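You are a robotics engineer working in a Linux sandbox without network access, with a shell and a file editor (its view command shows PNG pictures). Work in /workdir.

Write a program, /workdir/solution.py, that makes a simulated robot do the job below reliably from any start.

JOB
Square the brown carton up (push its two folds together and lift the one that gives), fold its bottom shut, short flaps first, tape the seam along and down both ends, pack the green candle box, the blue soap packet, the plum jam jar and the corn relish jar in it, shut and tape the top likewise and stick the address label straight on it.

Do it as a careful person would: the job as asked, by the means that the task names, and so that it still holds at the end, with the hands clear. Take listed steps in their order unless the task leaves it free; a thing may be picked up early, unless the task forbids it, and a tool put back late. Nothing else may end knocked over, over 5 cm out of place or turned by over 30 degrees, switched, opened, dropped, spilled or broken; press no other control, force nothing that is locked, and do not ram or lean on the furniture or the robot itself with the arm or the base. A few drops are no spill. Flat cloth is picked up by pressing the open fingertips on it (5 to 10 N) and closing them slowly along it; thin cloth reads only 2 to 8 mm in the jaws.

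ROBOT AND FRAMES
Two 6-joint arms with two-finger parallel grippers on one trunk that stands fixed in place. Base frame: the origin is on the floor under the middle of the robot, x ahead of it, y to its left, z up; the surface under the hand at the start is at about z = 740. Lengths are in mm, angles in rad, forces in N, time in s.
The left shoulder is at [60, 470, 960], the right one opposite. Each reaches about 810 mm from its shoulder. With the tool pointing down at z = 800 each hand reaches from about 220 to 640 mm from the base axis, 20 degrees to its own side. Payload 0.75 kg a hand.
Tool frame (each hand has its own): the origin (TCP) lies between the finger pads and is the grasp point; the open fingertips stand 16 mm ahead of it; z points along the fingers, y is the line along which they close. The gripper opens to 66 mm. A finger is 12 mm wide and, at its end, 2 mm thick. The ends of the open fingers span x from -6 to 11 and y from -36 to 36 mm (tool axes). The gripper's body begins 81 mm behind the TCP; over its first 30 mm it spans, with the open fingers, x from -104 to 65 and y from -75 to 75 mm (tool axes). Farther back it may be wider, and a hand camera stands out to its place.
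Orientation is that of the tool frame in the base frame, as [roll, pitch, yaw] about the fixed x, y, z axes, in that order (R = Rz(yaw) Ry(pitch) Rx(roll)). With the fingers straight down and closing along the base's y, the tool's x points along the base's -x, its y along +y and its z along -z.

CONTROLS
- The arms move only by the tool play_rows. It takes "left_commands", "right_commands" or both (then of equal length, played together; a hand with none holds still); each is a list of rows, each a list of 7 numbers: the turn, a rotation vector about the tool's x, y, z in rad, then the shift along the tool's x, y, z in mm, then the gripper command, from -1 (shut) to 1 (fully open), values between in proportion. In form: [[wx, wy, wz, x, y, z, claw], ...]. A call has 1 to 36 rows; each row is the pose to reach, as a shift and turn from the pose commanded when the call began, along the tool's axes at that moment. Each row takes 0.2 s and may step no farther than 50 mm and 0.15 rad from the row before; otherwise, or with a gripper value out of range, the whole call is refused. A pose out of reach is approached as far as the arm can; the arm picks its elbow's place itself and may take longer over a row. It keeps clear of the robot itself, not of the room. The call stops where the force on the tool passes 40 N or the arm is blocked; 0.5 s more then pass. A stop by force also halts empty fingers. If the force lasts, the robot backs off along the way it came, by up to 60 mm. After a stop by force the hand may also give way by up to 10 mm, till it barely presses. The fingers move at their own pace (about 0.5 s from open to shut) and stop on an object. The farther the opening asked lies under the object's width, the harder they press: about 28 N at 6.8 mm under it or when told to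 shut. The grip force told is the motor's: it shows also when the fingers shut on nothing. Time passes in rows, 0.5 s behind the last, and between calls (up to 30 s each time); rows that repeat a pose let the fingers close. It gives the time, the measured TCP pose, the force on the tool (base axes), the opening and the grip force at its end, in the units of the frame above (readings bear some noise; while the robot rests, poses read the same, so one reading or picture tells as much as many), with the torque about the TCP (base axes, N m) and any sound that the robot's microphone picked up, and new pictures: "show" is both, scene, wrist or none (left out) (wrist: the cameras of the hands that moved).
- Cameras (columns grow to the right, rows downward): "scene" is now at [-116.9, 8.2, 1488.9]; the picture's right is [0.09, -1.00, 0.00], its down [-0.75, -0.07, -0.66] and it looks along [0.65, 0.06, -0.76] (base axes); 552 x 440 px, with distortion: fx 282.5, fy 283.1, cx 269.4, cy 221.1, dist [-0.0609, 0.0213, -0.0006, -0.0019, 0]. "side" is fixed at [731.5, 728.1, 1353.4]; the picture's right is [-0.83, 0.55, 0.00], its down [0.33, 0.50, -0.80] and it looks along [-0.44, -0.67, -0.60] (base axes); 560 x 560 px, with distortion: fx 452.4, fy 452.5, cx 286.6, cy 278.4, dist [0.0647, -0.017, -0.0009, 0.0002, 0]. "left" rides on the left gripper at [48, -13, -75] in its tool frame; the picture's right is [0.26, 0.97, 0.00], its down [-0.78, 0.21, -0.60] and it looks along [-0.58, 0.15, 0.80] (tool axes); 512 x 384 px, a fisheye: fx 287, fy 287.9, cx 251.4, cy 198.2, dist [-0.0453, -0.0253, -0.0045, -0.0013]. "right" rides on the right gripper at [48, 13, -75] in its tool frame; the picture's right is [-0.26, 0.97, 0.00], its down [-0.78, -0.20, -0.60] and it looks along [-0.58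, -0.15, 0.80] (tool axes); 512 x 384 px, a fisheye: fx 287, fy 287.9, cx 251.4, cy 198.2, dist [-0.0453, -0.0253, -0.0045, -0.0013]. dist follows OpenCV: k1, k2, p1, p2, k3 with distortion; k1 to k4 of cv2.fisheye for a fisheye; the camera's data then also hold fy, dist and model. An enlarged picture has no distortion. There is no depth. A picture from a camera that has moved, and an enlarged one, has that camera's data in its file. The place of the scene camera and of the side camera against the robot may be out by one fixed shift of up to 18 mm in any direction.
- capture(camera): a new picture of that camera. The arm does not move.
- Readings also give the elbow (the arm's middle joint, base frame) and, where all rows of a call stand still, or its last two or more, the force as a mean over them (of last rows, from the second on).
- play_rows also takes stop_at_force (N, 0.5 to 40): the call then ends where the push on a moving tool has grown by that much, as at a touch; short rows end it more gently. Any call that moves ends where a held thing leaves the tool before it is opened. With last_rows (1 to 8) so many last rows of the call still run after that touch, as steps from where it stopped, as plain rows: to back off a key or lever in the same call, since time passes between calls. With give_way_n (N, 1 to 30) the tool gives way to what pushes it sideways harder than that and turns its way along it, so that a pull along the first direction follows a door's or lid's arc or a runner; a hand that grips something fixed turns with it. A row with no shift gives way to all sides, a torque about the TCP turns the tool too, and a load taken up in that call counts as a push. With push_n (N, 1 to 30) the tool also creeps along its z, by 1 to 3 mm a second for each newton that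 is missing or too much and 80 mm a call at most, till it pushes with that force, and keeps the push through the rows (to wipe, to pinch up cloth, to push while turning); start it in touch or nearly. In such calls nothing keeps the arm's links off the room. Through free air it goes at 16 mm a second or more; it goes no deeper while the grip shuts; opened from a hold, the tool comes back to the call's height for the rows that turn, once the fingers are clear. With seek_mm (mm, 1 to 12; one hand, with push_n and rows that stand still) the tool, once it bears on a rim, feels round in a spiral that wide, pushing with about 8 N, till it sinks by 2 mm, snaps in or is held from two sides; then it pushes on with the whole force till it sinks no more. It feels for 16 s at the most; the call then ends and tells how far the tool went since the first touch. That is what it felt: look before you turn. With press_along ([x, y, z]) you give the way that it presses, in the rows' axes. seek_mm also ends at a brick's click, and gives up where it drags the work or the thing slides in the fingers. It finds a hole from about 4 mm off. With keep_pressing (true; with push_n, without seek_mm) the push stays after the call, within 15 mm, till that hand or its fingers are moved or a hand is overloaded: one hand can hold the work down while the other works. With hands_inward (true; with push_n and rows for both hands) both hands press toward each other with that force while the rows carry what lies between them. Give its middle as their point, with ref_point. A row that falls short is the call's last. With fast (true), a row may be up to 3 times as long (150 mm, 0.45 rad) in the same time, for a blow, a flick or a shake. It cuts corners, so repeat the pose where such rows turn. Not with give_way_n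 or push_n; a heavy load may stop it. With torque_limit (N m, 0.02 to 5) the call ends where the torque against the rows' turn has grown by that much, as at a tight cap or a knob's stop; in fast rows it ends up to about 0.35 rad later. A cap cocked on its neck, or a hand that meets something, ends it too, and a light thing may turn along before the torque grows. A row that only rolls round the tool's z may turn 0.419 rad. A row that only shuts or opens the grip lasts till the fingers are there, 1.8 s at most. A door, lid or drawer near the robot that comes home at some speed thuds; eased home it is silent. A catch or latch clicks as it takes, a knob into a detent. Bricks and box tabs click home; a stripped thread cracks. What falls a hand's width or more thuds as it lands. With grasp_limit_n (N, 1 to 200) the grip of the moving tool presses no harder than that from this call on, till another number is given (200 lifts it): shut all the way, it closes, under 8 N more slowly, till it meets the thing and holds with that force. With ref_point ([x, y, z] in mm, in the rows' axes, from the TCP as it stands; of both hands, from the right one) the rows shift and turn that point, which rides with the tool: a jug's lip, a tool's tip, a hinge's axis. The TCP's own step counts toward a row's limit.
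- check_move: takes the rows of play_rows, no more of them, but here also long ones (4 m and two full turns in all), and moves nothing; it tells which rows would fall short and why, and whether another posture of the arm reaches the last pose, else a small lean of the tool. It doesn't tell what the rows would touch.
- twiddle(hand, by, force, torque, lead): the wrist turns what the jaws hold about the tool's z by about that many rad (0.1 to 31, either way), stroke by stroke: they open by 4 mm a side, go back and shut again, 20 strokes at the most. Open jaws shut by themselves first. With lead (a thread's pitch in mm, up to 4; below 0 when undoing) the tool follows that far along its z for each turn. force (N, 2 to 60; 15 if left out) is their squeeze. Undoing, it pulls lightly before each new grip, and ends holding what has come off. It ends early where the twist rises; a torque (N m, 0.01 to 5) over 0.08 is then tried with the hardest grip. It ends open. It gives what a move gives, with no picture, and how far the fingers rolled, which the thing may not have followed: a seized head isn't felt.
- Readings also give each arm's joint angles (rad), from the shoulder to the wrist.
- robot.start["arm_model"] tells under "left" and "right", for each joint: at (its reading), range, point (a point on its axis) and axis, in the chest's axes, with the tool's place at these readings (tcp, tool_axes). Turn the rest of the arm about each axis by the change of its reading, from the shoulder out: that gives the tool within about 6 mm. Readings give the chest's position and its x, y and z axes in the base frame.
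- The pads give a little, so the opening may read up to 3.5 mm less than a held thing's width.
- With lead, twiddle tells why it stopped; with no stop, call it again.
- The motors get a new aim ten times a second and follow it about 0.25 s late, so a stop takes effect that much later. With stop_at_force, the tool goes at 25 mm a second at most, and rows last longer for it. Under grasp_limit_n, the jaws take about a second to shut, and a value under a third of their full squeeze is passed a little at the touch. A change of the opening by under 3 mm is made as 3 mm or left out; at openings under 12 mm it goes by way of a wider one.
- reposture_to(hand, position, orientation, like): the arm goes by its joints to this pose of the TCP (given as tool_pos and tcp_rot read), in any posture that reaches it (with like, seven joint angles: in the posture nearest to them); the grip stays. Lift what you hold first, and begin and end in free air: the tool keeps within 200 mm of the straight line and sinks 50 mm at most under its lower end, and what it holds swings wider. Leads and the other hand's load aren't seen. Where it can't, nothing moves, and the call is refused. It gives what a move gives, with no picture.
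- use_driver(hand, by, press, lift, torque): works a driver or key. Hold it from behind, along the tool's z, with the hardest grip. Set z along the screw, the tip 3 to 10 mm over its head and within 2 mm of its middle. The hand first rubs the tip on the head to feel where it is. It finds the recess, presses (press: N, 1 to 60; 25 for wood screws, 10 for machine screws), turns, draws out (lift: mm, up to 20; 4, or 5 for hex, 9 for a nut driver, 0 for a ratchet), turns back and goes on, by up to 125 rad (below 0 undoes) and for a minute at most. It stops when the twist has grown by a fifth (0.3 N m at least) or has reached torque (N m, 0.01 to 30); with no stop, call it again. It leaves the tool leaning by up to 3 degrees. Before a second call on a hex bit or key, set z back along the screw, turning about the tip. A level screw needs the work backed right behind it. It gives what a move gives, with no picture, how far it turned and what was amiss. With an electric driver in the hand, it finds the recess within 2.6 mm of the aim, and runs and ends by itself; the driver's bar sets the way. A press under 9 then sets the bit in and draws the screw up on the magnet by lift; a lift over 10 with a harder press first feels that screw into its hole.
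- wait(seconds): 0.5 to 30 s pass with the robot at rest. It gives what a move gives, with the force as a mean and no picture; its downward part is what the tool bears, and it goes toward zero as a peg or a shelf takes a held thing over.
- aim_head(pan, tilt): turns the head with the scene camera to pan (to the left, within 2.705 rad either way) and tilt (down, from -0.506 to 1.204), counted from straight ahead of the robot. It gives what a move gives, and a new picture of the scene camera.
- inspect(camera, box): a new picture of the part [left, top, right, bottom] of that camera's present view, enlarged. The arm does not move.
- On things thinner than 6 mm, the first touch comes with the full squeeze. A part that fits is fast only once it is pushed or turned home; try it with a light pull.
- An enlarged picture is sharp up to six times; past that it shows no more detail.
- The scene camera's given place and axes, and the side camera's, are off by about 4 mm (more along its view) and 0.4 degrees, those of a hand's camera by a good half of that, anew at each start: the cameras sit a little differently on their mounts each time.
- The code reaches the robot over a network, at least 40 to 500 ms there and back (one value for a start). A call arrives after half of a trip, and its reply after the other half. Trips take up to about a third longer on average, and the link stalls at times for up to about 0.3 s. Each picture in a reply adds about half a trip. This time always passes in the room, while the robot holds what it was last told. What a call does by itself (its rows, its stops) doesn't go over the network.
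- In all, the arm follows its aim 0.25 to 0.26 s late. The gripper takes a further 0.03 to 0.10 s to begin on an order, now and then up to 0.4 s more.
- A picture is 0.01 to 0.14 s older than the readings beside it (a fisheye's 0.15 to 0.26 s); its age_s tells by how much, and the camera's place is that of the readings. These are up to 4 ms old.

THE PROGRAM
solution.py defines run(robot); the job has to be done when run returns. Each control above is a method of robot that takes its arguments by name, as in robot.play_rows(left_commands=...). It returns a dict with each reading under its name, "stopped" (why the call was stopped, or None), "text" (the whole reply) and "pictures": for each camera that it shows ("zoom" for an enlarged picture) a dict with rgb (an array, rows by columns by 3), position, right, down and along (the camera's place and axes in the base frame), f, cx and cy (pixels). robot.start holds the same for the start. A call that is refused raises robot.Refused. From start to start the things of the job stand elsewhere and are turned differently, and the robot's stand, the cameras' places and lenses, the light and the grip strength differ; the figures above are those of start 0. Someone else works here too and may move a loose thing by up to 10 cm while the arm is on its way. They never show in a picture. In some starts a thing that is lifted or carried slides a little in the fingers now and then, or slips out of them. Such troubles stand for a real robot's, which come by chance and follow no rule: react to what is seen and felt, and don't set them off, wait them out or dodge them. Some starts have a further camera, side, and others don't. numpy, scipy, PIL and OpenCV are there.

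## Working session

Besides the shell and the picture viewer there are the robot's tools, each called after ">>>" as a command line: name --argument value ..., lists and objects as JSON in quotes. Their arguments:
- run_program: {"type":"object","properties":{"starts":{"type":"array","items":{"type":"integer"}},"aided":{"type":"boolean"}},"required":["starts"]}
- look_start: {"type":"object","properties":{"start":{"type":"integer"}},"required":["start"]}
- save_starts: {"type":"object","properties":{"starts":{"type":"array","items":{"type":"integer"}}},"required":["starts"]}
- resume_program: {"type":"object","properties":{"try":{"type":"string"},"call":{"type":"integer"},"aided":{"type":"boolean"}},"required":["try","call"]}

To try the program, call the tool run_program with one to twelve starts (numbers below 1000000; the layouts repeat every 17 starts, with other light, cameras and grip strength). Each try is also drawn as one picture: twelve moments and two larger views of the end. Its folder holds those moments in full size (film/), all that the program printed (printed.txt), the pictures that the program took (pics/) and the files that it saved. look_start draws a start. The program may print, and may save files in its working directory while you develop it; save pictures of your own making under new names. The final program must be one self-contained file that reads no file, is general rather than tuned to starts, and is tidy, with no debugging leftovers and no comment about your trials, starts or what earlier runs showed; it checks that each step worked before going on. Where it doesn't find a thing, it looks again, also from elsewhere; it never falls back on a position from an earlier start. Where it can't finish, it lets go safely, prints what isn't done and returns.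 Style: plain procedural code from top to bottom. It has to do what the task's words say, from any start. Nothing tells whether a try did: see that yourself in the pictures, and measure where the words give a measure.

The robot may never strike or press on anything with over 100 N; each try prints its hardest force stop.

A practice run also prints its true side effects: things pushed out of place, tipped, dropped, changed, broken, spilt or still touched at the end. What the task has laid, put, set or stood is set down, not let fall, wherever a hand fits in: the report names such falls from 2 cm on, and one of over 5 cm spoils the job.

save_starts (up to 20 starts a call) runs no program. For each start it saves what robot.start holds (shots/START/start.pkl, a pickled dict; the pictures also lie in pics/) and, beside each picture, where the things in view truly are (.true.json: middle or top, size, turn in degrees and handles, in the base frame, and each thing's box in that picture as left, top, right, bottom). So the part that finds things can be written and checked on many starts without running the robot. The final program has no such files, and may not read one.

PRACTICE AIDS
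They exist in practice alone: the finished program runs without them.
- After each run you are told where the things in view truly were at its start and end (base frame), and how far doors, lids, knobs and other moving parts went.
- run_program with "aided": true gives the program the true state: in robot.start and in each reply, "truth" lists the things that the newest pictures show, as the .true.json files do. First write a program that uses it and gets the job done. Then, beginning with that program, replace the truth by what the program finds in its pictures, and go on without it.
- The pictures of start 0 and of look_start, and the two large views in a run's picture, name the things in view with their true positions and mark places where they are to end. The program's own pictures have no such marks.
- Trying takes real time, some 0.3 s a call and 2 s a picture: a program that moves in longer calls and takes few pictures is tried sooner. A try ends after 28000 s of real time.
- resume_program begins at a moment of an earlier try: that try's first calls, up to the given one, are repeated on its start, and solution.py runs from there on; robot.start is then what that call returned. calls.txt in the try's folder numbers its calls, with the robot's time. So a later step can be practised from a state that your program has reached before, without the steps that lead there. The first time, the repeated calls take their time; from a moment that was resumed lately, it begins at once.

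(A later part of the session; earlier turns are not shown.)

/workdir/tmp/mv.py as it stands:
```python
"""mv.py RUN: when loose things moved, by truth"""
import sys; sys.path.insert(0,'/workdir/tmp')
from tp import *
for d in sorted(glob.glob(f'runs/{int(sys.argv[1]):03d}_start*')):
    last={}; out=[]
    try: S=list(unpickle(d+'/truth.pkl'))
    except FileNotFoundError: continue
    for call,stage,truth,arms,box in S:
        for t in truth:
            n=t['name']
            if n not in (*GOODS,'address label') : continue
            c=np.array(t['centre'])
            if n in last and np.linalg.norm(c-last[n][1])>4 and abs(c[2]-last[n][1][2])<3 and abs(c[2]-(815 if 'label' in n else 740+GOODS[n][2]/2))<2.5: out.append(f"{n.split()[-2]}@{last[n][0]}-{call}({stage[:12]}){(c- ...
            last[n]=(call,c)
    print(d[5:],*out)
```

```bash
cd /workdir && cat sight.py && cat tmp/lg.sh tmp/pic.py tmp/tp.py
```

```text
# ------------------------------------------------------------------- seeing
# A thing is modelled as convex parts, each an array of corners, and its outline is fitted to
# an evidence map: 1 where a picture has the thing's colour, -1 where not, 0 where it may be hidden.

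CASTS = {}


def project(picture, points):
    d = (points - picture['position']) @ picture['axes']
    return picture['middle'] + picture['f'] * d[..., :2] / np.maximum(d[..., 2:], 20)


def on_plane(picture, pixels, height):
    flat = (np.asarray(pixels, float) - picture['middle']) / picture['f']
    rays = flat @ picture['axes'][:, :2].T + picture['axes'][:, 2]
    return picture['position'] + rays * (height - picture['position'][2]) / rays[..., 2:]


def colour_cast(red, yellow):
    """Card is redder than the table by a fixed step; how far it is off its usual colour is the camera's doing."""
    hue = red - yellow / 3
    card = max(np.arange(0.02, 0.28, 0.01), key=lambda c: np.prod([np.mean(abs(hue - h) < 0.025) for h in (c, c - 0.1)]))
    return np.median(np.c_[red, yellow][abs(hue - card) < 0.03], 0) - [0.255, 0.345]


def develop(reply, camera):
    """Free a picture of distortion and colour cast, and split it into redness, yellowness and brightness."""
    raw = reply['pictures'][camera]
    rgb, f, middle = np.asarray(raw['rgb']), raw['f'], np.array([raw['cx'], raw['cy']])
    if raw.get('model') == 'fisheye':
        lens = np.array([[f, 0, middle[0]], [0, raw['fy'], middle[1]], [0, 0, 1.0]])
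        f, middle = 260.0, np.array([340.0, 240.0])
        plain = np.array([[f, 0, middle[0]], [0, f, middle[1]], [0, 0, 1.0]])
        rgb = cv2.fisheye.undistortImage(rgb, lens, np.array(raw['dist'], float), None, plain, (680, 480))
    red, green, blue = cv2.split(np.log(cv2.GaussianBlur(rgb.astype(np.float32), (0, 0), 0.8) + 4))
    red, yellow, light = red - green, green - blue, np.exp(np.maximum(np.maximum(red, green), blue))
    light /= np.percentile(light, 90)
    if camera not in CASTS:
        CASTS[camera] = colour_cast(red[light > 0.5], yellow[light > 0.5]).astype(np.float32)
    return {'position': np.array(raw['position'], float), 'f': f, 'middle': middle,
            'axes': np.c_[raw['right'], raw['down'], raw['along']], 'rgb': rgb, 'size': np.array(red.shape[::-1]),
            'red': red - CASTS[camera][0], 'yellow': yellow - CASTS[camera][1], 'light': light}


def ramp(value, zero, one):
    return np.clip((value - zero) / (one - zero), 0, 1).astype(np.float32)


def evidence(picture, likeness):
    """What is dark or colourful, and unlike the thing, may be in front of it."""
    red, yellow, light = picture['red'], picture['yellow'], picture['light']
    hidden = (light < np.where(yellow < 0.13, 0.52, 0.33)) | (abs(red - 0.18) > 0.24) | (yellow > 0.58)
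    hidden = cv2.morphologyEx((hidden & (likeness < 0.5)).astype(np.uint8), cv2.MORPH_OPEN, np.ones((5, 5)))
    return ((2 * likeness - 1) * (1 - cv2.dilate(hidden, np.ones((5, 5))))).astype(np.float32)


def sample(image, pixels):
    return cv2.remap(image, pixels.astype(np.float32), None, cv2.INTER_LINEAR)


def outline(picture, parts):
    """Points on the parts' joint outline, as weights on their corners, and its outward normals."""
    hulls, first = [], 0
    for part in parts:
        hulls.append(first + cv2.convexHull(project(picture, part).astype(np.float32), returnPoints=False)[:, 0])
        first += len(part)
    corners = np.vstack(parts)
    pixels = project(picture, corners)
    start, end = np.concatenate(hulls), np.concatenate([np.roll(h, -1) for h in hulls])
    along = pixels[end] - pixels[start]
    length = np.linalg.norm(along, axis=1) + 1e-6
    total = np.cumsum(np.minimum(length, 600))
    marks = np.arange(2, total[-1], 4)
    edge = np.searchsorted(total, marks)
    share = ((total[edge] - marks) / np.minimum(length, 600)[edge])[:, None]
    weights = np.eye(first)[start[edge]] * share + np.eye(first)[end[edge]] * (1 - share)
    normals = (along[:, ::-1] * [1, -1] / length[:, None])[edge]
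    beside = project(picture, weights @ corners)[:, None] + normals[:, None] * [[2.5], [5], [8]]
    outer = sample(1 - silhouette(picture, parts), beside).min(1) > 0.9
    return weights[outer], normals[outer]


def find_edges(signs, pixels, normals, reach):
    """How far along each normal the thing's edge lies, and how clear it is.

    An edge against what may hide the thing counts only where it lies outside the outline.
    """
    offsets = np.arange(-reach - 4, reach + 4.1, 0.5)
    sums = np.cumsum(sample(signs, pixels[:, None] + normals[:, None] * offsets[:, None]), 1)
    inside, outside = (sums[:, 8:-8] - sums[:, :-16]) / 8, (sums[:, 16:] - sums[:, 8:-8]) / 8
    offsets = offsets[8:-8] - 0.25
    filled = sums[:, 8:-8] - sums[:, [sums.shape[1] // 2]] > 1.4 * offsets
    clear = np.minimum(inside, 0.6 * (filled & (offsets > -1)) - outside)
    best = np.argmax((inside - outside) * (clear > 0.25) - 0.3 * abs(offsets) / reach, 1)
    return offsets[best], ramp(clear[np.arange(len(best)), best], 0.25, 0.6)


def fit(picture, signs, model, guess, spread, reaches=(24, 16, 10, 6, 4, 4)):
    """Fit model(x) to the evidence, with x about guess give or take spread.

    Returns x, its inverse covariance and the share of the outline in view that lies on an edge.
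    """
    guess, spread = np.array(guess, float), np.array(spread, float)
    x, certainty, match = guess, np.eye(len(guess)), 0
    for reach in reaches:
        weights, normals = outline(picture, model(x))
        if len(weights) < 8:
            return guess, np.diag(spread**-2), 0
        pixels, *moved = (project(picture, weights @ np.vstack(model(x + d)))
                          for d in (0, *np.diag(spread / 100)))
        slopes = 100 * np.sum((moved - pixels) * normals, -1).T
        miss, clear = find_edges(signs, pixels, normals, reach)
        step = np.zeros(len(x))
        for width in (reach / 2, reach / 3, reach / 5, reach / 5):
            trust = clear / (1 + ((miss - slopes @ step) / width)**2)**2 / 6
            certainty = slopes.T * trust @ slopes + np.eye(len(x))
            step = np.linalg.solve(certainty, slopes.T * trust @ miss + (guess - x) / spread)
        x = x + step * spread
        in_view = abs(sample(signs, pixels[:, None] + normals[:, None] * [[-3], [3]])).min(1) > 0
        match = np.sum(in_view * clear * (abs(miss - slopes @ step) < 2.5)) / (in_view.sum() + 8)
    return x, certainty / np.outer(spread, spread), match


def silhouette(picture, parts, scale=1.0):
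    image = np.zeros([int(n * scale) for n in picture['red'].shape], np.float32)
    for part in parts:
        pixels = np.round(((project(picture, part) + 0.5) * scale - 0.5) * 8).astype(np.int32)
        cv2.fillConvexPoly(image, cv2.convexHull(pixels), 1, shift=3)
    return image


def locate(picture, signs, model, guesses, spread, reach):
    """Slide each guess over the table by up to reach, then fit the best ones; x begins with the place.

    Returns x, the share of the outline that matches, and marks that grow with the area that does.
    """
    small = cv2.resize(signs, [n // 4 for n in signs.shape[::-1]], interpolation=cv2.INTER_AREA)

    def slide(x, reach):
        parts = model(x)
        centre = np.vstack(parts).mean(0)
        pad = int(min(80, reach * picture['f'] / np.linalg.norm(centre - picture['position']) / 4))
        shape = silhouette(picture, parts, 0.25)
        scores = cv2.matchTemplate(np.pad(small, pad), 1.6 * shape - 0.6 * cv2.dilate(shape, np.ones((5, 5))),
                                   cv2.TM_CCORR)
        _, score, _, best = cv2.minMaxLoc(scores)
        shift = on_plane(picture, project(picture, centre) + 4 * (np.array(best) - pad), centre[2]) - centre
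        return score, np.r_[x[:2] + shift[:2], x[2:]]

    slid = sorted((slide(np.array(x, float), reach) for x in guesses), key=lambda s: -s[0])
    fits = [fit(picture, signs, model, slide(x, reach / 4)[1], spread, (16, 10, 6, 4, 4)) for _, x in slid[:3]]
    return max(((x, match, slide(x, 0)[0] * (3 + match)) for x, _, match in fits), key=lambda f: f[2])


# ------------------------------------------------------ what things look like

CUBE = np.array([(i, j, k) for i in (0, 1) for j in (0, 1) for k in (0, 1)], float)


def carton_parts(state, x):
    """x: middle, yaw, the walls' angle, then the folds of the upper and of the lower flaps.

    The flaps are counted front, far, back, near.
    """
    u, wall = heading(x[3]), x[4]
    if state == 'lying':
        frame, height = np.c_[u, -Z, np.cross(Z, u)], CARD + SHORT / 2 * sind(wall)
    else:
        frame, height = np.c_[u, np.cross(Z, u), Z], RIM[state] - TABLE - HIGH / 2
    corners = [LONG / 2 * i * X + SHORT / 2 * j * heading(wall) for i, j in ((-1, 1), (1, 1), (1, -1), (-1, -1))]
    parts = []
    for i, corner in enumerate(corners):
        side = corners[(i + 1) % 4] - corner
        along = unit(side)
        out, crease = np.array([-along[1], along[0], 0]), HIGH / 2 + 1 - 4 * (i % 2)
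        parts.append(corner - crease * Z + CUBE @ [side, CARD * out, 2 * crease * Z])
        for up, fold in ((Z, x[5 + i]), (-Z, x[9 + i])):
            flap, face = up * cosd(fold) - out * sind(fold), out * cosd(fold) + up * sind(fold)
            parts.append(corner + CARD * along + crease * up + CARD / 2 * (out - face)
                         + CUBE @ [side - 2 * CARD * along, CARD * face, FLAP * flap])
    return list(np.array(parts) @ frame.T + x[:3] + height * Z)


def slab(low, high):
    return low + CUBE * np.subtract(high, low)


def drum(x, y, radius, low, high):
    return np.array([(x + radius * cosd(a), y + radius * sind(a), z) for a in range(0, 360, 15) for z in (low, high)])


def like_card(p):
    """Card is redder than the table, in sun and shade; by how much depends on the camera."""
    hue = p['red'] - p['yellow'] / 3
    plain = hue[(abs(p['yellow'] - 0.33) < 0.17) & (abs(p['red'] - 0.22) < 0.19) & (p['light'] > 0.33)]
    table, card = 0.045, 0.165
    for _ in range(4):
        table, card = (np.median(np.append(plain[abs(plain - c) < 0.05], c)) for c in (table, card))
    step = max(card - table, 0.08)
    return (ramp(hue, table + 0.2 * step, table + 0.8 * step) * (p['red'] > table + 0.09)
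            * (hue < card + 0.13) * (p['yellow'] < 0.6) * (p['light'] > 0.3))


def like_flat_card(p):
    """Lit evenly, card can be told from the table's wooden rim, which is yellower."""
    likeness, yellow = like_card(p), cv2.blur(p['yellow'], (3, 3))
    usual = np.median(np.append(yellow[likeness > 0.9], 0.35))
    return likeness * ramp(yellow, usual + 0.08, usual + 0.04)


def like_red(p):
    return ramp(p['red'] - p['yellow'] / 2, 0.3, 0.55)


def like_tape(p):
    """Tape is orange, or pink where it glares."""
    orange = np.minimum(ramp(p['yellow'], 0.45, 0.7), ramp(p['red'], 0.25, 0.42))
    return np.maximum(orange, ramp(cv2.blur(p['red'] - p['yellow'] / 3, (3, 3)), 0.15, 0.19) * (p['light'] > 0.5))


def like_paper(p):
    white = np.minimum(ramp(p['yellow'], 0.2, 0.11), ramp(p['light'], 0.35, 0.65))
    return cv2.morphologyEx(white, cv2.MORPH_CLOSE, np.ones((7, 7)))


def like_leaflet(p):
    palest = np.percentile(p['yellow'][p['light'] > np.median(p['light'])], 10)
    pale = ramp(cv2.blur(p['yellow'], (3, 3)), palest + 0.07, palest + 0.02) * (p['light'] > 0.45)
    return cv2.morphologyEx(pale, cv2.MORPH_CLOSE, np.ones((5, 5)))


# For each thing: its parts about its middle, the middle's height, and how like it a pixel is.
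LOOKS = {
    'red tape gun': ([slab((-153, -28, -17), (-30, -6, 13)), drum(32, 8, 54, -24, 24), drum(141, -50.5, 12, -24, 16)],
                     29, lambda p: np.maximum(like_red(p), like_tape(p))),
    'leaflet': ([slab((-164, -210, -1), (164, 210, 1)) @ turn(Y, -54).T], 133, like_leaflet),
    'address label': ([slab((-38, -57, 0), (38, 57, 0.3))], 75, like_paper),
    'green candle box': ([slab((-50, -20, -20), (50, 20, 20))], 20,
                         lambda p: np.minimum(ramp(p['red'], 0.05, -0.2), ramp(p['yellow'], -0.2, -0.05))),
    'blue soap packet': ([slab((-35, -22.5, -15), (35, 22.5, 15))], 15,
                         lambda p: np.minimum(ramp(p['red'], 0.05, -0.2), ramp(p['yellow'], 0.05, -0.15))),
    'plum jam jar': ([drum(0, 0, 25, 23, 33.5), drum(0, 0, 24.5, -29, 20)], 33.5,
                     lambda p: ramp(p['red'] - p['yellow'] / 2, 0.14, 0.36)),
    'corn relish jar': ([drum(0, 0, 25, 23, 33.5), drum(0, 0, 24.5, -29, 20)], 33.5,
                        lambda p: np.minimum(ramp(p['yellow'] - p['red'], 0.14, 0.3), ramp(abs(p['red'] - 0.18), 0.28, 0.18))),
}


def thing_parts(name, x):
    """x: the middle's place on the table and the yaw."""
    return [part @ about_z(np.radians(x[2])).T + [x[0], x[1], TABLE + LOOKS[name][1]] for part in LOOKS[name][0]]
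#!/bin/bash
# lg.sh RUN START [FROM_STAGE] [WIDTH]
f=$(ls -d /workdir/runs/$(printf %03d $1)_start$2*|head -1)/log.txt
sed -n "/===== ${3:-survey}/,\$p" $f | grep -v option | sed 's/np.float64//g; s/array//g; s/  */ /g; s/\[ /[/g; s/ [a-z][a-z]f=-\?0\b//g; s/z=\[740.0, 74[34].0\]//' | cut -c1-${4:-170}
"""pic.py RUN START COLS SCALE call... : montage of the zooms taken at those calls"""
import sys,glob; sys.path.insert(0,'/workdir/tmp'); from mont import mont
def files(run,start,calls):
    d=glob.glob(f'/workdir/runs/{int(run):03d}_start{start}')[0]; L=[l.split() for l in open(d+'/calls.txt')]
    cs=[int(l[0]) for l in L if l[3] in('inspect','capture','aim_head')]; fs=[f for f in sorted(glob.glob(d+'/pics/*.png')) if '/000_' not in f]
    m=dict(zip(cs[::-1],fs[::-1])); return [m[min(m,key=lambda k:abs(k-int(c)))] for c in calls]
if __name__=='__main__': mont(files(sys.argv[1],sys.argv[2],sys.argv[5:]),int(sys.argv[3]),'/workdir/tmp/m.png',float(sys.argv[4]))
"""offline: pictures of a run with the program's state at that time"""
import sys; sys.path.insert(0,'/workdir'); sys.path.insert(0,'/workdir/tmp')
import mk,glob,json,pickle,numpy as np,cv2
from pic import files
exec(compile(mk.source(),'sol','exec'))
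def log(*a): print(*a)
def unpickle(f):
    f=open(f,'rb')
    while True:
        try: yield pickle.load(f)
        except EOFError: return
def shots(run,start):
    S=list(_shots(run,start)); CASTS.clear()
    for x in S[:18]:
        cam=files(run,start,[x[0]])[0].split('_')[-1][:-4]
        if cam not in CASTS: x[4]()
    return S
def _shots(run,start):
    d=glob.glob(f'/workdir/runs/{run:03d}_start{start}')[0]
    for call,stage,truth,arms,box in unpickle(d+'/truth.pkl'):
        def get(call=call,box=box):
            f=files(run,start,[call])[0]; raw=json.load(open(f[:-3]+'json')); raw['rgb']=cv2.imread(f)[...,::-1].copy()
            from vis import load
            cam=f.split('_')[-1][:-4]; p=develop({'pictures':{cam:load(f) if 'position' not in raw else raw}},cam); WORLD.update(blocks={},things=dict(box['things']),box=dict(box)); ERRORS.update(box['errors'])
            return moved(p,p['position'],ERRORS['scene']) if 'zoom' in f else p
        yield call,stage,{t['name']:t for t in truth},box,get
def state(run,start,call):
    for c,b in unpickle(glob.glob(f'/workdir/runs/{run:03d}_start{start}')[0]+'/state.pkl'):
        if c==call: a,w,e=pickle.loads(b); ARM.update(a); WORLD.clear(); WORLD.update(w); ERRORS.update(e); LINK['stage']=''; return
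    raise KeyError(call)
```

```bash
cd /workdir && cat core.py
```

```text
"""Make up a carton, pack it, tape it shut and label it.

Lengths are in mm and angles in degrees; only joint angles are in rad.
A key is what a hand is to reach: (position, axes, opening of the jaws).
"""
import cv2
import numpy as np
from scipy.spatial.transform import Rotation

HANDS = ('left', 'right')
SIDE = {'left': 1.0, 'right': -1.0}
X, Y, Z = np.eye(3)
TABLE = 740.0
OPEN = 66.0
LIMITS = np.array([[-3.0, 3.0], [-1.78, 1.19], [0.07, 3.07],
                   [-3.0, 3.0], [-1.80, 2.16], [-3.0, 3.0]])
ELBOW = np.array([59.55, 0.0, 300.0])
UPPER_ARM, FOREARM, HAND = np.linalg.norm(ELBOW), 300.0, 199.7
CRANK = np.arctan2(ELBOW[0], ELBOW[2])
STIFFNESS = np.array([150, 265, 265, 60, 90, 22])  # N m per rad

LINK = {}   # the robot and its last reply
ARM = {}    # for each hand: its aim, its command and what it carries
WORLD = {}  # what has been seen


class Trouble(Exception):
    """A step did not work."""


# ---------------------------------------------------------------- geometry

def sind(a):
    return np.sin(np.radians(a))


def cosd(a):
    return np.cos(np.radians(a))


def unit(v):
    return np.asarray(v, float) / np.linalg.norm(v)


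def turn(axis, degrees):
    return Rotation.from_rotvec(unit(axis) * np.radians(degrees)).as_matrix()


def about_z(rad):
    c, s = np.cos(rad), np.sin(rad)
    return np.array([[c, -s, 0], [s, c, 0], [0, 0, 1.0]])


def about_y(rad):
    c, s = np.cos(rad), np.sin(rad)
    return np.array([[c, 0, s], [0, 1.0, 0], [-s, 0, c]])


def rotvec(R):
    return Rotation.from_matrix(R).as_rotvec()


def angle_between(A, B):
    return np.degrees(np.arccos(np.clip((np.trace(A.T @ B) - 1) / 2, -1, 1)))


def heading(yaw):
    return np.array([cosd(yaw), sind(yaw), 0.0])


def yaw_of(v):
    return np.degrees(np.arctan2(v[1], v[0]))


def axes(z, y):
    """Tool axes with the fingers along z, closing as nearly as can be along y."""
    z = unit(z)
    y = unit(y - z * (y @ z))
    return np.column_stack([np.cross(y, z), y, z])


def leaning(toward, lean, flip=1):
    """Fingers down, tips leaning one way and side by side; flip=1 turns the camera that way."""
    return axes(toward * sind(lean) - Z * cosd(lean), flip * np.cross(toward, Z))


def tips_at(point, R, opening, finger=0):
    """The key that puts one fingertip (finger=1 or -1, along y) or their middle at a point."""
    return point - R @ [2, finger * (opening / 2 + 1), 16], R, opening


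def shifted(key, shift, opening=None):
    return key[0] + shift, key[1], key[2] if opening is None else opening


def blend(a, b, t):
    R = a[1] @ Rotation.from_rotvec(rotvec(a[1].T @ b[1]) * t).as_matrix()
    return a[0] + (b[0] - a[0]) * t, R, b[2]


def divide(paths, step, bend):
    """Cut paths that are played together into steps of at most that length and angle."""
    out = {h: [] for h in paths}
    for i in range(1, len(next(iter(paths.values())))):
        size = max(max(np.linalg.norm(p[i][0] - p[i - 1][0]) / step,
                       angle_between(p[i][1], p[i - 1][1]) / bend) for p in paths.values())
        n = max(1, int(np.ceil(size - 1e-6)))
        for h, p in paths.items():
            out[h] += [blend(p[i - 1], p[i], (j + 1) / n) for j in range(n)]
    return out


# -------------------------------------------------------------- kinematics

def shoulder(hand):
    return np.array([60.0, 470.0 * SIDE[hand], 960.0])


def forward(hand, q):
    s = -SIDE[hand]
    waist = about_z(s * q[0])
    fore = waist @ about_y(q[1] + q[2])
    R = fore @ about_z(s * q[3]) @ about_y(q[4]) @ about_z(s * q[5])
    return shoulder(hand) + waist @ about_y(q[1]) @ ELBOW + FOREARM * fore[:, 2] + HAND * R[:, 2], R


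def joint_margin(q):
    return min((q - LIMITS[:, 0]).min(), (LIMITS[:, 1] - q).min())


def postures(hand, position, R):
    """The joint angles, within their ranges, that give this pose."""
    s = -SIDE[hand]
    w = position - HAND * R[:, 2] - shoulder(hand)
    d = np.linalg.norm(w)
    if not 60 < d < UPPER_ARM + FOREARM - 1:
        return []
    waist = np.arctan2(w[1], w[0])
    pitch = np.arctan2(np.hypot(w[0], w[1]), w[2])
    upper = pitch - CRANK - np.arccos((UPPER_ARM**2 + d * d - FOREARM**2) / (2 * UPPER_ARM * d))
    fore = pitch + np.arccos((FOREARM**2 + d * d - UPPER_ARM**2) / (2 * FOREARM * d))
    M = (about_z(waist) @ about_y(fore)).T @ R
    found = [np.array([s * waist, upper, fore - upper, s * np.arctan2(k * M[1, 2], k * M[0, 2]),
                       k * np.arccos(np.clip(M[2, 2], -1, 1)),
                       s * np.arctan2(k * M[2, 1], -k * M[2, 0])]) for k in (1, -1)]
    return [q for q in found if joint_margin(q) > 0]


def inverse(hand, position, R, near):
    return min(postures(hand, position, R), key=lambda q: np.abs(q - near).sum(), default=None)


def levers(hand, q):
    """How many metres the TCP moves for a radian of each joint."""
    return np.array([forward(hand, q + d)[0] for d in np.eye(6) / 1000]) - forward(hand, q)[0]


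def softness(q):
    """How far each joint trails its command through friction, and how far it sags."""
    reach = UPPER_ARM * np.sin(q[1] + CRANK) + FOREARM * np.sin(q[1] + q[2])
    return (np.array([4, 11 + 0.021 * reach, 9.5, 4, 6, 4]) / 1000,
            np.array([0, 0.07 * (reach - 235), 0, 0, 3, 0]) / 1000)


# ---------------------------------------------------------------- readings

def joints(hand):
    return np.delete(np.array(LINK['reply'][hand + '_joint angles'], float), 2) + ARM[hand]['offset']


def reading(hand):
    reply = LINK['reply']
    return (np.array(reply[hand + '_tool_pos'], float),
            Rotation.from_euler('xyz', reply[hand + '_tcp_rot']).as_matrix())


def pose(hand):
    """Where the hand truly is: its reading, put right for the joints' offsets."""
    (position, R), true = reading(hand), forward(hand, joints(hand))
    read = forward(hand, joints(hand) - ARM[hand]['offset'])
    return position + true[0] - read[0], true[1] @ read[1].T @ R


def gap(hand):
    return LINK['reply'][hand + '_finger_gap']


def aim(hand):
    return ARM[hand]['aim']


def lag(hand, direction):
    """How far the hand stays behind its aim: a measure of how hard it presses."""
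    return (aim(hand)[0] - pose(hand)[0]) @ direction


def push(hand, direction):
    return -np.array(LINK['reply'][hand + '_contact_force']) @ direction


def give(hand, direction):
    """How many mm the hand gives way to a newton."""
    return 1000 * np.sum((levers(hand, ARM[hand]['q']) @ direction)**2 / STIFFNESS)


def read_posture(hand):
    q = inverse(hand, *pose(hand), joints(hand))
    return joints(hand) if q is None else q


# ------------------------------------------------------------------ motion

def adopt(hand):
    """Take the measured pose for the commanded one, as the robot does after a stop."""
    arm, q = ARM[hand], read_posture(hand)
    friction, sag = softness(q)
    arm.update(command=reading(hand), aim=(*pose(hand), arm['aim'][2]), q=q, target=q + arm['bias'],
               slack=np.clip((sag - arm['bias']) / friction, -1, 1))


def connect(robot):
    LINK.update(robot=robot, reply=robot.start)
    for hand in HANDS:
        ARM[hand] = {'aim': (None, None, OPEN), 'bias': np.zeros(6), 'offset': np.zeros(6),
                     'friction': np.array([1, 1, 0.8, 1, 0.9, 1]), 'load': None, 'force': np.zeros(3)}
        adopt(hand)


def commands_for(hand, keys):
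    """Commands that lead the soft joints through the keys, and the arm's state after them."""
    arm = dict(ARM[hand])
    out = [(*arm['command'], arm['aim'][2])]
    for position, R, opening in keys:
        q = inverse(hand, position, R, arm['q'])
        if q is None or np.abs(q - arm['q']).max() > 0.7:
            raise Trouble(f'the {hand} hand cannot reach {position.round()}')
        target = q + arm['bias']
        slack = np.clip(arm['slack'] + (target - arm['target']) / 0.001, -1, 1)
        arm.update(q=q, target=target, slack=slack, aim=(position, R, opening))
        friction, sag = softness(q)
        strain = levers(hand, q) @ arm['force'] / STIFFNESS if arm['force'].any() else 0
        lead = arm['friction'] * friction * slack - sag + strain
        out.append((*forward(hand, target - arm['offset'] + lead), opening))
    return out, arm


def play(keys, step=25.0, bend=6.0, **options):
    """Move through {hand: [key, ...]}, by at most step mm and bend degrees a row."""
    count = max(len(k) for k in keys.values())
    wanted = divide({h: [aim(h), *k, *[k[-1]] * (count - len(k))] for h, k in keys.items()},
                    step, bend)
    planned = {h: commands_for(h, k) for h, k in wanted.items()}
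    path = divide({h: p[0] for h, p in planned.items()}, 49.0, 8.45)
    total = len(next(iter(path.values())))
    size = int(np.ceil(total / np.ceil(total / 36)))
    ARM.update({h: p[1] for h, p in planned.items()})
    for first in range(0, total, size):
        rows = {}
        for h in path:
            p0, R0 = ARM[h]['command']
            part = path[h][first:first + size]
            rows[h + '_commands'] = [[*map(float, (*rotvec(R0.T @ R), *R0.T @ (p - p0))),
                                      float(np.clip(w / 33 - 1, -1, 1))] for p, R, w in part]
            ARM[h]['command'] = part[-1][:2]
        reply = LINK['reply'] = LINK['robot'].play_rows(**rows, **options)
        LINK['heard'] = LINK.get('heard', '') + ''.join(
            line for line in reply['text'].split('\n') if 'heard' in line)
        short = [h for h in path if h + ' hand out of reach' in reply['text']]
        for h in path if reply['stopped'] else short:
            adopt(h)
        if short:
            raise Trouble(f'the {short[0]} hand fell short')
        if reply['stopped']:
            if 'held thing' not in reply['stopped'] or any(ARM[h]['load'] is not None for h in path):
                raise Trouble(reply['stopped'])
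            row = first + int(reply['stopped'].split('row ')[1].split()[0].strip(':')) - 1
            return play({h: k[row * len(k) // total:] for h, k in wanted.items()},
                        step, bend, **options)


def move(hand, *keys, **options):
    play({hand: keys}, **options)


def nudge(hand, shift, opening=None, **options):
    move(hand, shifted(aim(hand), shift, opening), **options)


def withdraw(hand, distance, **options):
    nudge(hand, -distance * aim(hand)[1][:, 2], **options)


def jaws(hand, opening, **options):
    move(hand, *[shifted(aim(hand), 0, opening)] * 3, **options)


def settle(*hands):
    """Correct the joints until the hands stand where they are aimed.

    What a joint is off after it has turned back is half put down to its friction.
    """
    before = {h: ARM[h]['slack'] for h in hands}
    for _ in range(3):
        off = [h for h in hands if np.linalg.norm(pose(h)[0] - aim(h)[0]) > 1.6
               or angle_between(pose(h)[1], aim(h)[1]) > 1.2]
        if not off:
            return
        for hand in off:
            arm, error = ARM[hand], ARM[hand]['q'] - read_posture(hand)
            error[np.abs(error) < 0.0015] = 0
            share, before[hand] = np.where(arm['slack'] * before[hand] < 0, 0.5, 0.05), arm['slack']
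            bias = np.clip(arm['bias'] + (1 - share) * error, -0.04, 0.04)
            arm.update(friction=np.clip(arm['friction'] + share * error * arm['slack'] / softness(arm['q'])[0], 0.4, 1.5),
                       bias=bias, target=arm['q'] + bias, slack=np.where(error, np.sign(error), arm['slack']))
        play({h: [aim(h)] for h in off})


def rest(hand):
    """Aim at where the hand is, so that the joints' friction holds it there."""
    command = ARM[hand]['command']
    adopt(hand)
    ARM[hand].update(command=command, slack=np.zeros(6))
    move(hand, aim(hand))


def feel(directions, reach, step=3.0):
    """Step along {hand: direction} until each hand meets something; say whether they did."""
    def effort(hand):
        return np.array([lag(hand, directions[hand]) / 3.5, push(hand, directions[hand]) / 7])

    least = {h: effort(h) for h in directions}
    for _ in range(int(reach / step)):
        play({h: [shifted(aim(h), step * directions[h])] for h in least})
        least = {h: np.minimum(e, effort(h)) for h, e in least.items()}
        for hand in [h for h, e in least.items() if (effort(h) - e).sum() > 1.5]:
            del least[hand]
            rest(hand)
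        if not least:
            break
    return not least


def bear(hand, force, direction=-Z):
    """Press with that many newtons, also through the moves that follow, until ease is called."""
    for _ in range(6):
        lack = force - push(hand, direction)
        if abs(lack) < 2.5:
            return
        ARM[hand]['force'] = np.clip(ARM[hand]['force'] @ direction + 0.8 * lack, -20, force + 12) * direction
        move(hand, aim(hand))


def ease(*hands):
    for hand in hands:
        ARM[hand]['force'] = np.zeros(3)


# ---------------------------------------------------------------- planning

def block(centre, size, R=np.eye(3)):
    return np.asarray(centre, float), np.asarray(size, float) / 2, R


def distance_to_block(points, thing):
    centre, half, R = thing
    d = np.abs((points - centre) @ R) - half
    return np.linalg.norm(np.maximum(d, 0), axis=-1) + np.minimum(d.max(-1), 0)


ROOM = {'table': block([500, 0, TABLE - 100], [2000, 3000, 200]),
        'stand': block([-5, 0, 790], [400, 1400, 116])}


def hand_balls(opening):
    """Balls (x, y, z, radius) that stand for the hand, in tool axes."""
    finger = ((-3, 2, 13, 3), (8, 2, 13, 3), (-5, 4, 0, 6), (9, 4, 0, 6), (-10, 7, -20, 8),
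              (11, 7, -20, 8), (-17, 13, -42, 10), (13, 13, -42, 10), (0, 12, -62, 16))
    balls = [(x, s * (opening / 2 + y), z, r) for s in (1, -1) for x, y, z, r in finger]
    balls += [(x, s * y, -87, 14) for s in (1, -1) for x in (-10, 10) for y in (12, 37, 62)]
    balls += [(49, 0, -75, 16), (-45, 0, -110, 15), (-76, 0, -103, 25), (-100, 0, -103, 25),
              (0, 0, -122, 33), (0, 0, -160, 33), (0, 0, -200, 33)]
    return np.array(balls, float)


def arm_balls(hand, Q, opening):
    """Centres and radii of the balls that stand for the arm and its load in the postures Q."""
    Q, s = np.atleast_2d(Q), -SIDE[hand]
    upper = Rotation.from_euler('ZY', np.c_[s * Q[:, 0], Q[:, 1]])
    fore = Rotation.from_euler('ZY', np.c_[s * Q[:, 0], Q[:, 1] + Q[:, 2]])
    R = (fore * Rotation.from_euler('ZYZ', np.c_[s * Q[:, 3], Q[:, 4], s * Q[:, 5]])).as_matrix()
    elbow = (shoulder(hand) + upper.apply(ELBOW))[:, None]
    wrist = elbow + fore.apply(FOREARM * Z)[:, None]
    balls = hand_balls(opening)
    if ARM[hand]['load'] is not None:
        balls = np.vstack([balls, ARM[hand]['load']])
    t = np.arange(1, 7)[None, :, None] / 6
    centres = [wrist + np.einsum('nij,mj->nmi', R, balls[:, :3] + HAND * Z),
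               wrist + (elbow - wrist) * t, elbow + (shoulder(hand) - elbow) * t[:, :3]]
    return np.concatenate(centres, 1), np.r_[balls[:, 3], 40, 40, 28, 28, 30, 40, 35, 35, 35]


def clearances(hand, Q, opening, skip=()):
    """For each thing, how far the arm keeps from it in each of the postures Q."""
    centres, radii = arm_balls(hand, Q, opening)
    out = {}
    for name, thing in {**ROOM, **WORLD['blocks']}.items():
        if name not in skip:
            out[name] = (distance_to_block(centres, thing) - radii).min(1)
    if 'arm' not in skip:
        other = HANDS[hand == 'left']
        theirs, their_radii = arm_balls(other, ARM[other]['q'], aim(other)[2])
        d = np.linalg.norm(centres[:, :, None] - theirs, axis=3) - radii[:, None] - their_radii
        out['arm'] = d.min((1, 2)) - 10
    return out


def clearance(hand, Q, opening, skip=()):
    return np.array(list(clearances(hand, Q, opening, skip).values()))


def trace(hand, keys, q):
    """The postures along the keys from q on, or None where the arm cannot follow."""
    out = [q]
    for position, R, _ in divide({hand: keys}, 30, 7)[hand]:
        q = inverse(hand, position, R, out[-1])
        if q is None or np.abs(q - out[-1]).max() > 0.6:
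            return None
        out.append(q)
    return np.array(out)


def rate(hand, options, skip=('carton', 'arm'), held=False):
    """Of some lists of keys, the one with most to spare: its marks, number and first posture.

    With held, the arm has to begin in the kind of posture that it has now.
    """
    found = [(-1000, None, None)]
    for i, keys in enumerate(options):
        for q in postures(hand, *keys[0][:2]):
            change = np.abs(q - ARM[hand]['q'])
            Q = None if held and change[3:].max() > 1.5 else trace(hand, keys, q)
            if Q is None:
                continue
            room = clearances(hand, Q, max(k[2] for k in keys), skip)
            room['table'] = 2.5 * room['table'] + 15
            room = np.min(list(room.values()))
            spare = min(0.2, *map(joint_margin, Q))
            bent = min(0.35, np.abs(Q[:, 4]).min(), 1.5 * (Q[:, 2].min() - CRANK))
            found.append((50 * spare + 30 * bent + min(room, 15) - 0.25 * change.sum() - 0.1 * i, i, q))
    return max(found, key=lambda f: f[0])


def choose(hand, options, skip=('carton', 'arm'), held=False):
    _, number, q = rate(hand, options, skip, held)
    if q is None:
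        raise Trouble(f'the {hand} hand cannot reach {options[0][0][0].round()}')
    return number, q


def room_along(hand, keys, thing):
    """How far the arm keeps from a thing along the keys."""
    Q = trace(hand, keys, choose(hand, [keys])[1])
    return clearances(hand, Q, max(k[2] for k in keys))[thing].min()


def joint_line(a, b):
    """Postures from a to b; while the wrist is nearly straight, it is the only joint to move."""
    nodes = [a, b]
    if a[4] * b[4] < 0 or abs(a[4]) < 0.1:
        q = a if abs(a[4]) < 0.25 else a + (b - a) * a[4] / (a[4] - b[4])
        nodes[1:1] = [np.r_[q[:4], np.clip(end[4], -0.25, 0.25), q[5]] for end in (a, b)]
    line = np.vstack([np.linspace(p, q, int(max(*np.abs(q - p) / 0.07, np.abs(q - p)[:3].sum() / 0.1)) + 2)[1:]
                      for p, q in zip(nodes, nodes[1:])])
    return line[np.abs(line[:, 4]) > 0.001]


def free_way(hand, goal, opening):
    """Postures that lead round the things to the goal posture."""
    start, rng, best = ARM[hand]['q'], np.random.default_rng(0), None
    room_start, room_goal = clearance(hand, [start, goal], opening).T[:, :, None] - 2
    for i in range(500):
        spread = min(0.5, 0.1 + i / 300) * np.array([0.7, 0.6, 0.7, 1, 1, 1])
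        vias = [np.clip(start + (goal - start) * t + rng.normal([0, -0.15, 0, 0, 0, 0], spread),
                        LIMITS[:, 0] + 0.1, LIMITS[:, 1] - 0.1)
                for t in ([], [0.5], [0.1, 0.9])[min(i, 1 + i % 2)]]
        nodes = [start, *vias, goal]
        path = np.vstack([joint_line(a, b) for a, b in zip(nodes, nodes[1:])])
        need = np.minimum(25, np.minimum(room_start + 60 * np.abs(path - start).max(1),
                                         room_goal + 60 * np.abs(path - goal).max(1)))
        lack = max(0, (need - clearance(hand, path, opening)).max())
        twist = np.abs(np.diff(path[:, 3]))[np.abs(path[1:, 4]) < 0.2].sum()
        cost = len(path) + 20 * lack + 8 * twist
        if best is None or cost < best[0]:
            best = cost, lack, path
        if best[1] == 0 and (i == 0 or i > 40):
            break
    if best[1] > 15:
        raise Trouble(f'no free way for the {hand} hand')
    return best[2]


def travel(hand, goal, opening, step=48):
    """Go round the things to the goal posture."""
    ARM[hand]['bias'] = np.zeros(6)
    for _ in range(5):
        path = free_way(hand, goal, max(opening, aim(hand)[2]))
        try:
            move(hand, *[(*forward(hand, q), opening) for q in path], step=step, bend=8)
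        except Trouble as trouble:
            if 'fell short' not in str(trouble):
                raise
        if np.abs(joints(hand) - goal).max() < 0.3:
            return
        ARM[hand]['q'] = read_posture(hand)
    raise Trouble(f'the {hand} arm does not take the posture')


def approach(options, look, skip=('carton', 'arm')):
    """Bring each hand to the start of its best list of keys, look again, and return the lists.

    options gives each hand a function that makes the lists from what was last seen.
    """
    for _ in range(4):
        picked = {}
        for hand, make in options.items():
            lists = make()
            picked[hand], q = choose(hand, lists, skip)
            travel(hand, q, lists[picked[hand]][0][2])
        look()
        keys = {hand: make()[picked[hand]] for hand, make in options.items()}
        if all(np.linalg.norm(k[0][0] - aim(h)[0]) < 18 and trace(h, k, ARM[h]['q']) is not None
               for h, k in keys.items()):
            play({h: k[:1] for h, k in keys.items()})
            settle(*keys)
            return keys
    raise Trouble('the work does not stay put')


def bend_elbow(hand):
    """An outstretched arm has to be drawn in by its joints."""
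    q = joints(hand) - ARM[hand]['offset']
    q = q + (0.8 - q[2]) * np.array([0, -0.6, 1, 0, -0.4, 0])
    position, R = forward(hand, q)
    LINK['reply'] = LINK['robot'].reposture_to(hand=hand, position=position.tolist(), like=np.insert(q, 2, 0).tolist(),
                                               orientation=Rotation.from_matrix(R).as_euler('xyz').tolist())
    adopt(hand)


def park(*hands):
    """Stand clear of the work and of the head camera's view."""
    for hand in hands:
        if joints(hand)[2] < CRANK + 0.18:
            bend_elbow(hand)
        out = heading(15 * SIDE[hand])
        position = shoulder(hand) + 260 * out + 130 * Z
        q = max(postures(hand, position, leaning(out, 0, -1)), key=joint_margin)
        travel(hand, q, aim(hand)[2])
```

```bash
cd /workdir && grep -n "=====" runs/109_start231/log.txt | head -60; grep -n "candle" runs/109_start231/log.txt | grep -v option | cut -c1-170 | head -40
```

```text
1:[0 0.0] ===== survey
11:[8 10.2] ===== calibrate
32:[48 100.3] ===== open_carton
42:[68 132.6] ===== free_carton()
59:[84 150.3] ===== square_up()
80:[129 208.4] ===== stand_up()
92:[153 256.2] ===== fold_bottom_short_flaps
107:[187 330.2] ===== turn_for_taping
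112:[199 344.9] ===== seal
113:[199 344.9] ===== fold_long_flaps()
122:[212 371.2] ===== bring_gun()
123:[212 371.2] ===== take_gun()
130:[233 413.6] ===== tape_near_end()
140:[242 428.2] ===== tape_along()
167:[266 453.7] ===== tape_far_end()
189:[295 507.9] ===== put_gun_back()
201:[313 549.5] ===== turn_top_up
204:[314 549.5] ===== turn_over()
220:[334 591.9] ===== turn_for_taping2
225:[345 611.9] ===== spread_flaps
232:[358 647.1] ===== pack,'green candle box'
5:[6 10.2]    saw candle [409. 244. -19.] m 0.42 err [-13.  -9.   1.]
26:[46 100.3]    saw candle [416. 249. -20.] m 0.46 err [-6. -4.  0.]
37:[51 107.6]    saw candle [419. 252. -20.] m 0.49 err [-3. -1.  0.]
197:[313 549.5]    saw candle [474. 283. -20.] m 0.54 err [-8. -4.  0.]
232:[358 647.1] ===== pack,'green candle box'
234:[361 652.5]    saw candle [509. 257. -20.] m 0.00 err [69. 56.  2.]
236:[363 656.9]    saw candle [396. 585.  -4.] m 0.00 err [-44. 384.  18.]
240:[364 656.9]    saw candle [395. 586.  -4.] m 0.00 err [-45. 385.  18.]
241:[365 656.9]    saw candle [402. 585.  -4.] m 0.00 err [-38. 384.  18.]
242:[365 656.9] TROUBLE the green candle box is not to be seen pack:2092 take:2009 grip:1633 approach:529 <lambda>:1633 look_from_hand:1092 look_at_goods:1081 look_for:10
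246:[374 666.0]    saw candle [396. 585.  -4.] m 0.00 err [-44. 384.  18.]
250:[375 666.0]    saw candle [395. 586.  -4.] m 0.00 err [-45. 385.  18.]
251:[376 666.0]    saw candle [402. 585.  -4.] m 0.00 err [-38. 384.  18.]
252:[376 666.0] TROUBLE the green candle box is not to be seen look_again:2295 look_at_goods:1081 look_for:1070
256:[385 675.4]    saw candle [396. 585.  -4.] m 0.00 err [-44. 384.  18.]
260:[386 675.4]    saw candle [395. 586.  -4.] m 0.00 err [-45. 385.  18.]
261:[387 675.4]    saw candle [402. 585.  -4.] m 0.00 err [-38. 384.  18.]
262:[387 675.4] TROUBLE the green candle box is not to be seen look_again:2295 look_at_goods:1081 look_for:1070
266:[396 685.1]    saw candle [396. 585.  -4.] m 0.00 err [-44. 384.  18.]
270:[397 685.1]    saw candle [395. 586.  -4.] m 0.00 err [-45. 385.  18.]
271:[398 685.1]    saw candle [402. 585.  -4.] m 0.00 err [-38. 384.  18.]
272:[398 685.1] TROUBLE the green candle box is not to be seen look_again:2295 look_at_goods:1081 look_for:1070
276:[407 694.5]    saw candle [396. 585.  -4.] m 0.00 err [-44. 384.  18.]
280:[408 694.5]    saw candle [395. 586.  -4.] m 0.00 err [-45. 385.  18.]
281:[409 694.5]    saw candle [402. 585.  -4.] m 0.00 err [-38. 384.  18.]
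282:[409 694.5] TROUBLE the green candle box is not to be seen look_again:2295 look_at_goods:1081 look_for:1070
286:[418 704.1]    saw candle [396. 585.  -4.] m 0.00 err [-44. 384.  18.]
290:[419 704.1]    saw candle [395. 586.  -4.] m 0.00 err [-45. 385.  18.]
291:[420 704.1]    saw candle [402. 585.  -4.] m 0.00 err [-38. 384.  18.]
292:[420 704.1] TROUBLE the green candle box is not to be seen look_again:2295 look_at_goods:1081 look_for:1070
```

```bash
cd /workdir && export OMP_NUM_THREADS=1 && python3 tmp/pic.py 109 231 2 1.3 357 361 363 364 && sed -n 225,243p runs/109_start231/log.txt | cut -c1-200; sed -n 1,75p work2.py; python3 tmp/mv.py 109; python3 tmp/mv.py 107
```

```text
[345 611.9] ===== spread_flaps
[345 611.9]    spread_flaps left option 3/6 margin 0.86 q4 0.58 elbow 1.39 {}
[346 615.0]    spread_flaps right option 4/6 margin 0.37 q4 1.21 elbow 0.61 {}
[349 629.3] look [390.  18.] yaw 45 wall 92 m 0.89 err [-7. -2. -0.  1.] 
[354 638.1] spread l: e=[ 3.5 -1.7  3.7] F=[ 3. -4.  6.] gap=0/16N r: e=[-2.7  7.9 13.8] F=[0. 2. 7.] gap=0/16N
[355 638.1]    true [394.  24.] yaw 45 wall 92 btf=-74 ftf=-86
[357 640.4] look [387.  23.] yaw 45 wall 92 m 0.76 err [-7. -1.  0.  1.] btf=-36 ftf=-42
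[358 647.1] ===== pack,'green candle box'
[358 647.1]    pack,'green candle box' left option 1/2 margin 0.54 q4 0.86 elbow 1.36 {}
[361 652.5]    saw candle [509. 257. -20.] m 0.00 err [69. 56.  2.]
[363 656.9]    saw tape [590. 269. -93.] m 0.64
[363 656.9]    saw candle [396. 585.  -4.] m 0.00 err [-44. 384.  18.]
[363 656.9]    saw soap [455. 398. -53.] m 0.56 err [-4.  0. -0.]
[363 656.9]    saw jam [339. 354.   0.] m 0.55 err [-8. -3.  0.]
[363 656.9]    saw relish [327. 265.  -0.] m 0.66 err [-9. -3.  0.]
[364 656.9]    saw candle [395. 586.  -4.] m 0.00 err [-45. 385.  18.]
[365 656.9]    saw candle [402. 585.  -4.] m 0.00 err [-38. 384.  18.]
[365 656.9] TROUBLE the green candle box is not to be seen pack:2092 take:2009 grip:1633 approach:529 <lambda>:1633 look_from_hand:1092 look_at_goods:1081 look_for:1070
[372 666.0]    marks [7965.]


# ------------------------------------------------------------------- taping
# Gun axes: x runs from the handle to the nose, y toward the roll, z up while it lies.

SEAM = np.linspace(-108, 108, 16)
ROLLER = np.array([141, -50.5, 0])
GRIP = np.array([-55, -17, -4.0])
HELD = (turn(Y, 14) @ np.diag([1.0, -1, -1])).T  # the gun's axes in those of the tool
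RAISINGS = [(toward, draw) for toward in (-119, -102) for draw in (0.7, 0.3)]
GUN_BALLS = np.array([(141, -50, -14, 14), (141, -50, 14, 14), (110, -35, 0, 30), (32, 8, 0, 58),
                      (-35, -15, -5, 26), (-90, -17, 0, 16), (-140, -17, 0, 16)], float)
GUN_HULL = np.array([centre + radius * heading(yaw) + z * Z for yaw in range(0, 360, 15)
                     for centre, radius, zs in ((ROLLER, 12, (-28, 26)), ([32, 8, 0], 54, (-24, 24))) for z in zs]
                    + [(-35, -35, -29), (-35, 10, -29)])


def gun_axes(yaw, dip, roll):
    return turn(Z, yaw) @ turn(Y, dip) @ turn(X, roll)


def gun_key(roller, G):
    """The key that brings the held gun's roller to a point and its axes to G."""
    offset, held = WORLD['hold']
    R = G @ held.T
    return roller - R @ offset, R, 0


def taping_key(a, b, c, dip, twist=0, swing=0):
    """The gun leans against the way the wrist gives; it also gives in the jaws like a spring, which twist winds up."""
    u = WORLD['box']['u']
    position, R, opening = gun_key(at(a, b, c), turn(u, 2) @ gun_axes(yaw_of(-u) + swing, dip, 90))
    return position, R @ turn(Z, twist), opening


def raising_keys(toward, draw):
    """The gun is too heavy to lift lying flat, so it is turned upright with its nose on the table.

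    Where it lies far out or points outward, the hand is canted to reach it.
    """
    centre, yaw = WORLD['things']['red tape gun']
    lying = gun_axes(yaw, 0, 0)
    reach = np.linalg.norm((centre + lying @ GRIP - shoulder('left'))[:2])
    cant = np.clip(max((reach - 525) / 3.6, (yaw + 76) / 3), 0, 22)
    keys = []
    for dip, roll, share, height in ((0, cant, 0, -cant / 3), (10, 1.5 * cant, 0, 0), (25, 10 + 1.3 * cant, 0, 0),
                                     (42, 28 + cant, 0.15, 0), (60, 42 + cant / 2, 0.4, 0), (74, 60, 0.7, 35),
                                     (80, 90, 1, 90)):
        G = gun_axes(yaw + share * (toward - yaw), dip, roll)
        nose = centre + lying @ (ROLLER + draw * (1 - cosd(dip)) * (GRIP - ROLLER))
        nose[2] = TABLE + height - ((GUN_HULL - ROLLER) @ G.T)[:, 2].min()
        keys.append(gun_key(nose, G))
    return keys + [shifted(keys[-1], 30 * Z), gun_key(nose + 110 * Z, gun_axes(-130, 82, 90))]


def grip(name, options, width, skip=('arm',)):
    """Shut the left jaws on a thing by the best of the lists of keys, whose second key is the grip."""
    for _ in range(4):
        keys = approach({'left': options}, lambda: look_from_hand(name), (*skip, name))['left']
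        try:
            move('left', keys[1], step=15)
            if lag('left', -Z) < 8:
                jaws('left', 0)
            if aim('left')[2] == 0 and abs(gap('left') - width) < 7:
                WORLD['held'] = name, keys
                return keys
        except Trouble as trouble:
            print(trouble)
        move('left', shifted(aim('left'), 0, OPEN), shifted(aim('left'), 0, OPEN), keys[0])
        park('left')
        look_at_goods()
    raise Trouble(f'the {name} cannot be gripped')


def take_gun():
109_start210 relish@51-60(open_carton)[119. 122.] soap@60-69(free_carton)[-78.  10.]
109_start213 relish@50-59(open_carton)[149.  89.] soap@59-72(square_up)[-79. 314.]
109_start215
109_start216 address@106-123(square_up)[ 6. -4.]
109_start217 jam@52-64(square_up)[-87.  74.]
109_start218 relish@52-63(free_carton)[118.  91.] jam@345-352(pack,'green )[-6.  0.]
109_start219 relish@51-60(free_carton)[134. 151.] soap@371-380(pack,'blue s)[-71. -55.]
109_start220 relish@439-442(pack,'corn r)[-13. -95.]
109_start223 relish@50-60(open_carton)[-21. 178.] soap@60-70(free_carton)[27. 28.]
109_start224 relish@51-63(open_carton)[11. 74.] soap@63-75(square_up)[-27. 253.]
109_start230 relish@51-61(open_carton)[144.  91.] soap@61-72(square_up)[-82. 313.]
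109_start231 candle@51-61(open_carton)[60. 34.] relish@61-70(free_carton)[ -4. 120.] candle@357-361(pack,'green )[-42. -86.]
107_start107
107_start204
107_start205 soap@51-60(square_up)[17. 30.]
107_start206 soap@50-61(free_carton)[28. 13.] candle@343-347(pack,'green )[-38.  61.]
107_start207 relish@51-63(open_carton)[15. 75.] soap@63-74(square_up)[-28. 254.]
107_start208
107_start209 soap@68-81(square_up)[-50. 241.]
107_start210 relish@51-60(open_carton)[119. 122.] soap@60-68(free_carton)[15. 48.]
107_start211
107_start212 relish@50-63(square_up)[ -3. 207.] soap@164-171(fold_bottom_)[12. 17.]
107_start213 relish@50-59(open_carton)[149.  89.] soap@59-71(square_up)[-77. 312.]
107_start214 candle@52-62(open_carton)[-74.   1.] relish@62-71(free_carton)[144. 152.]
```

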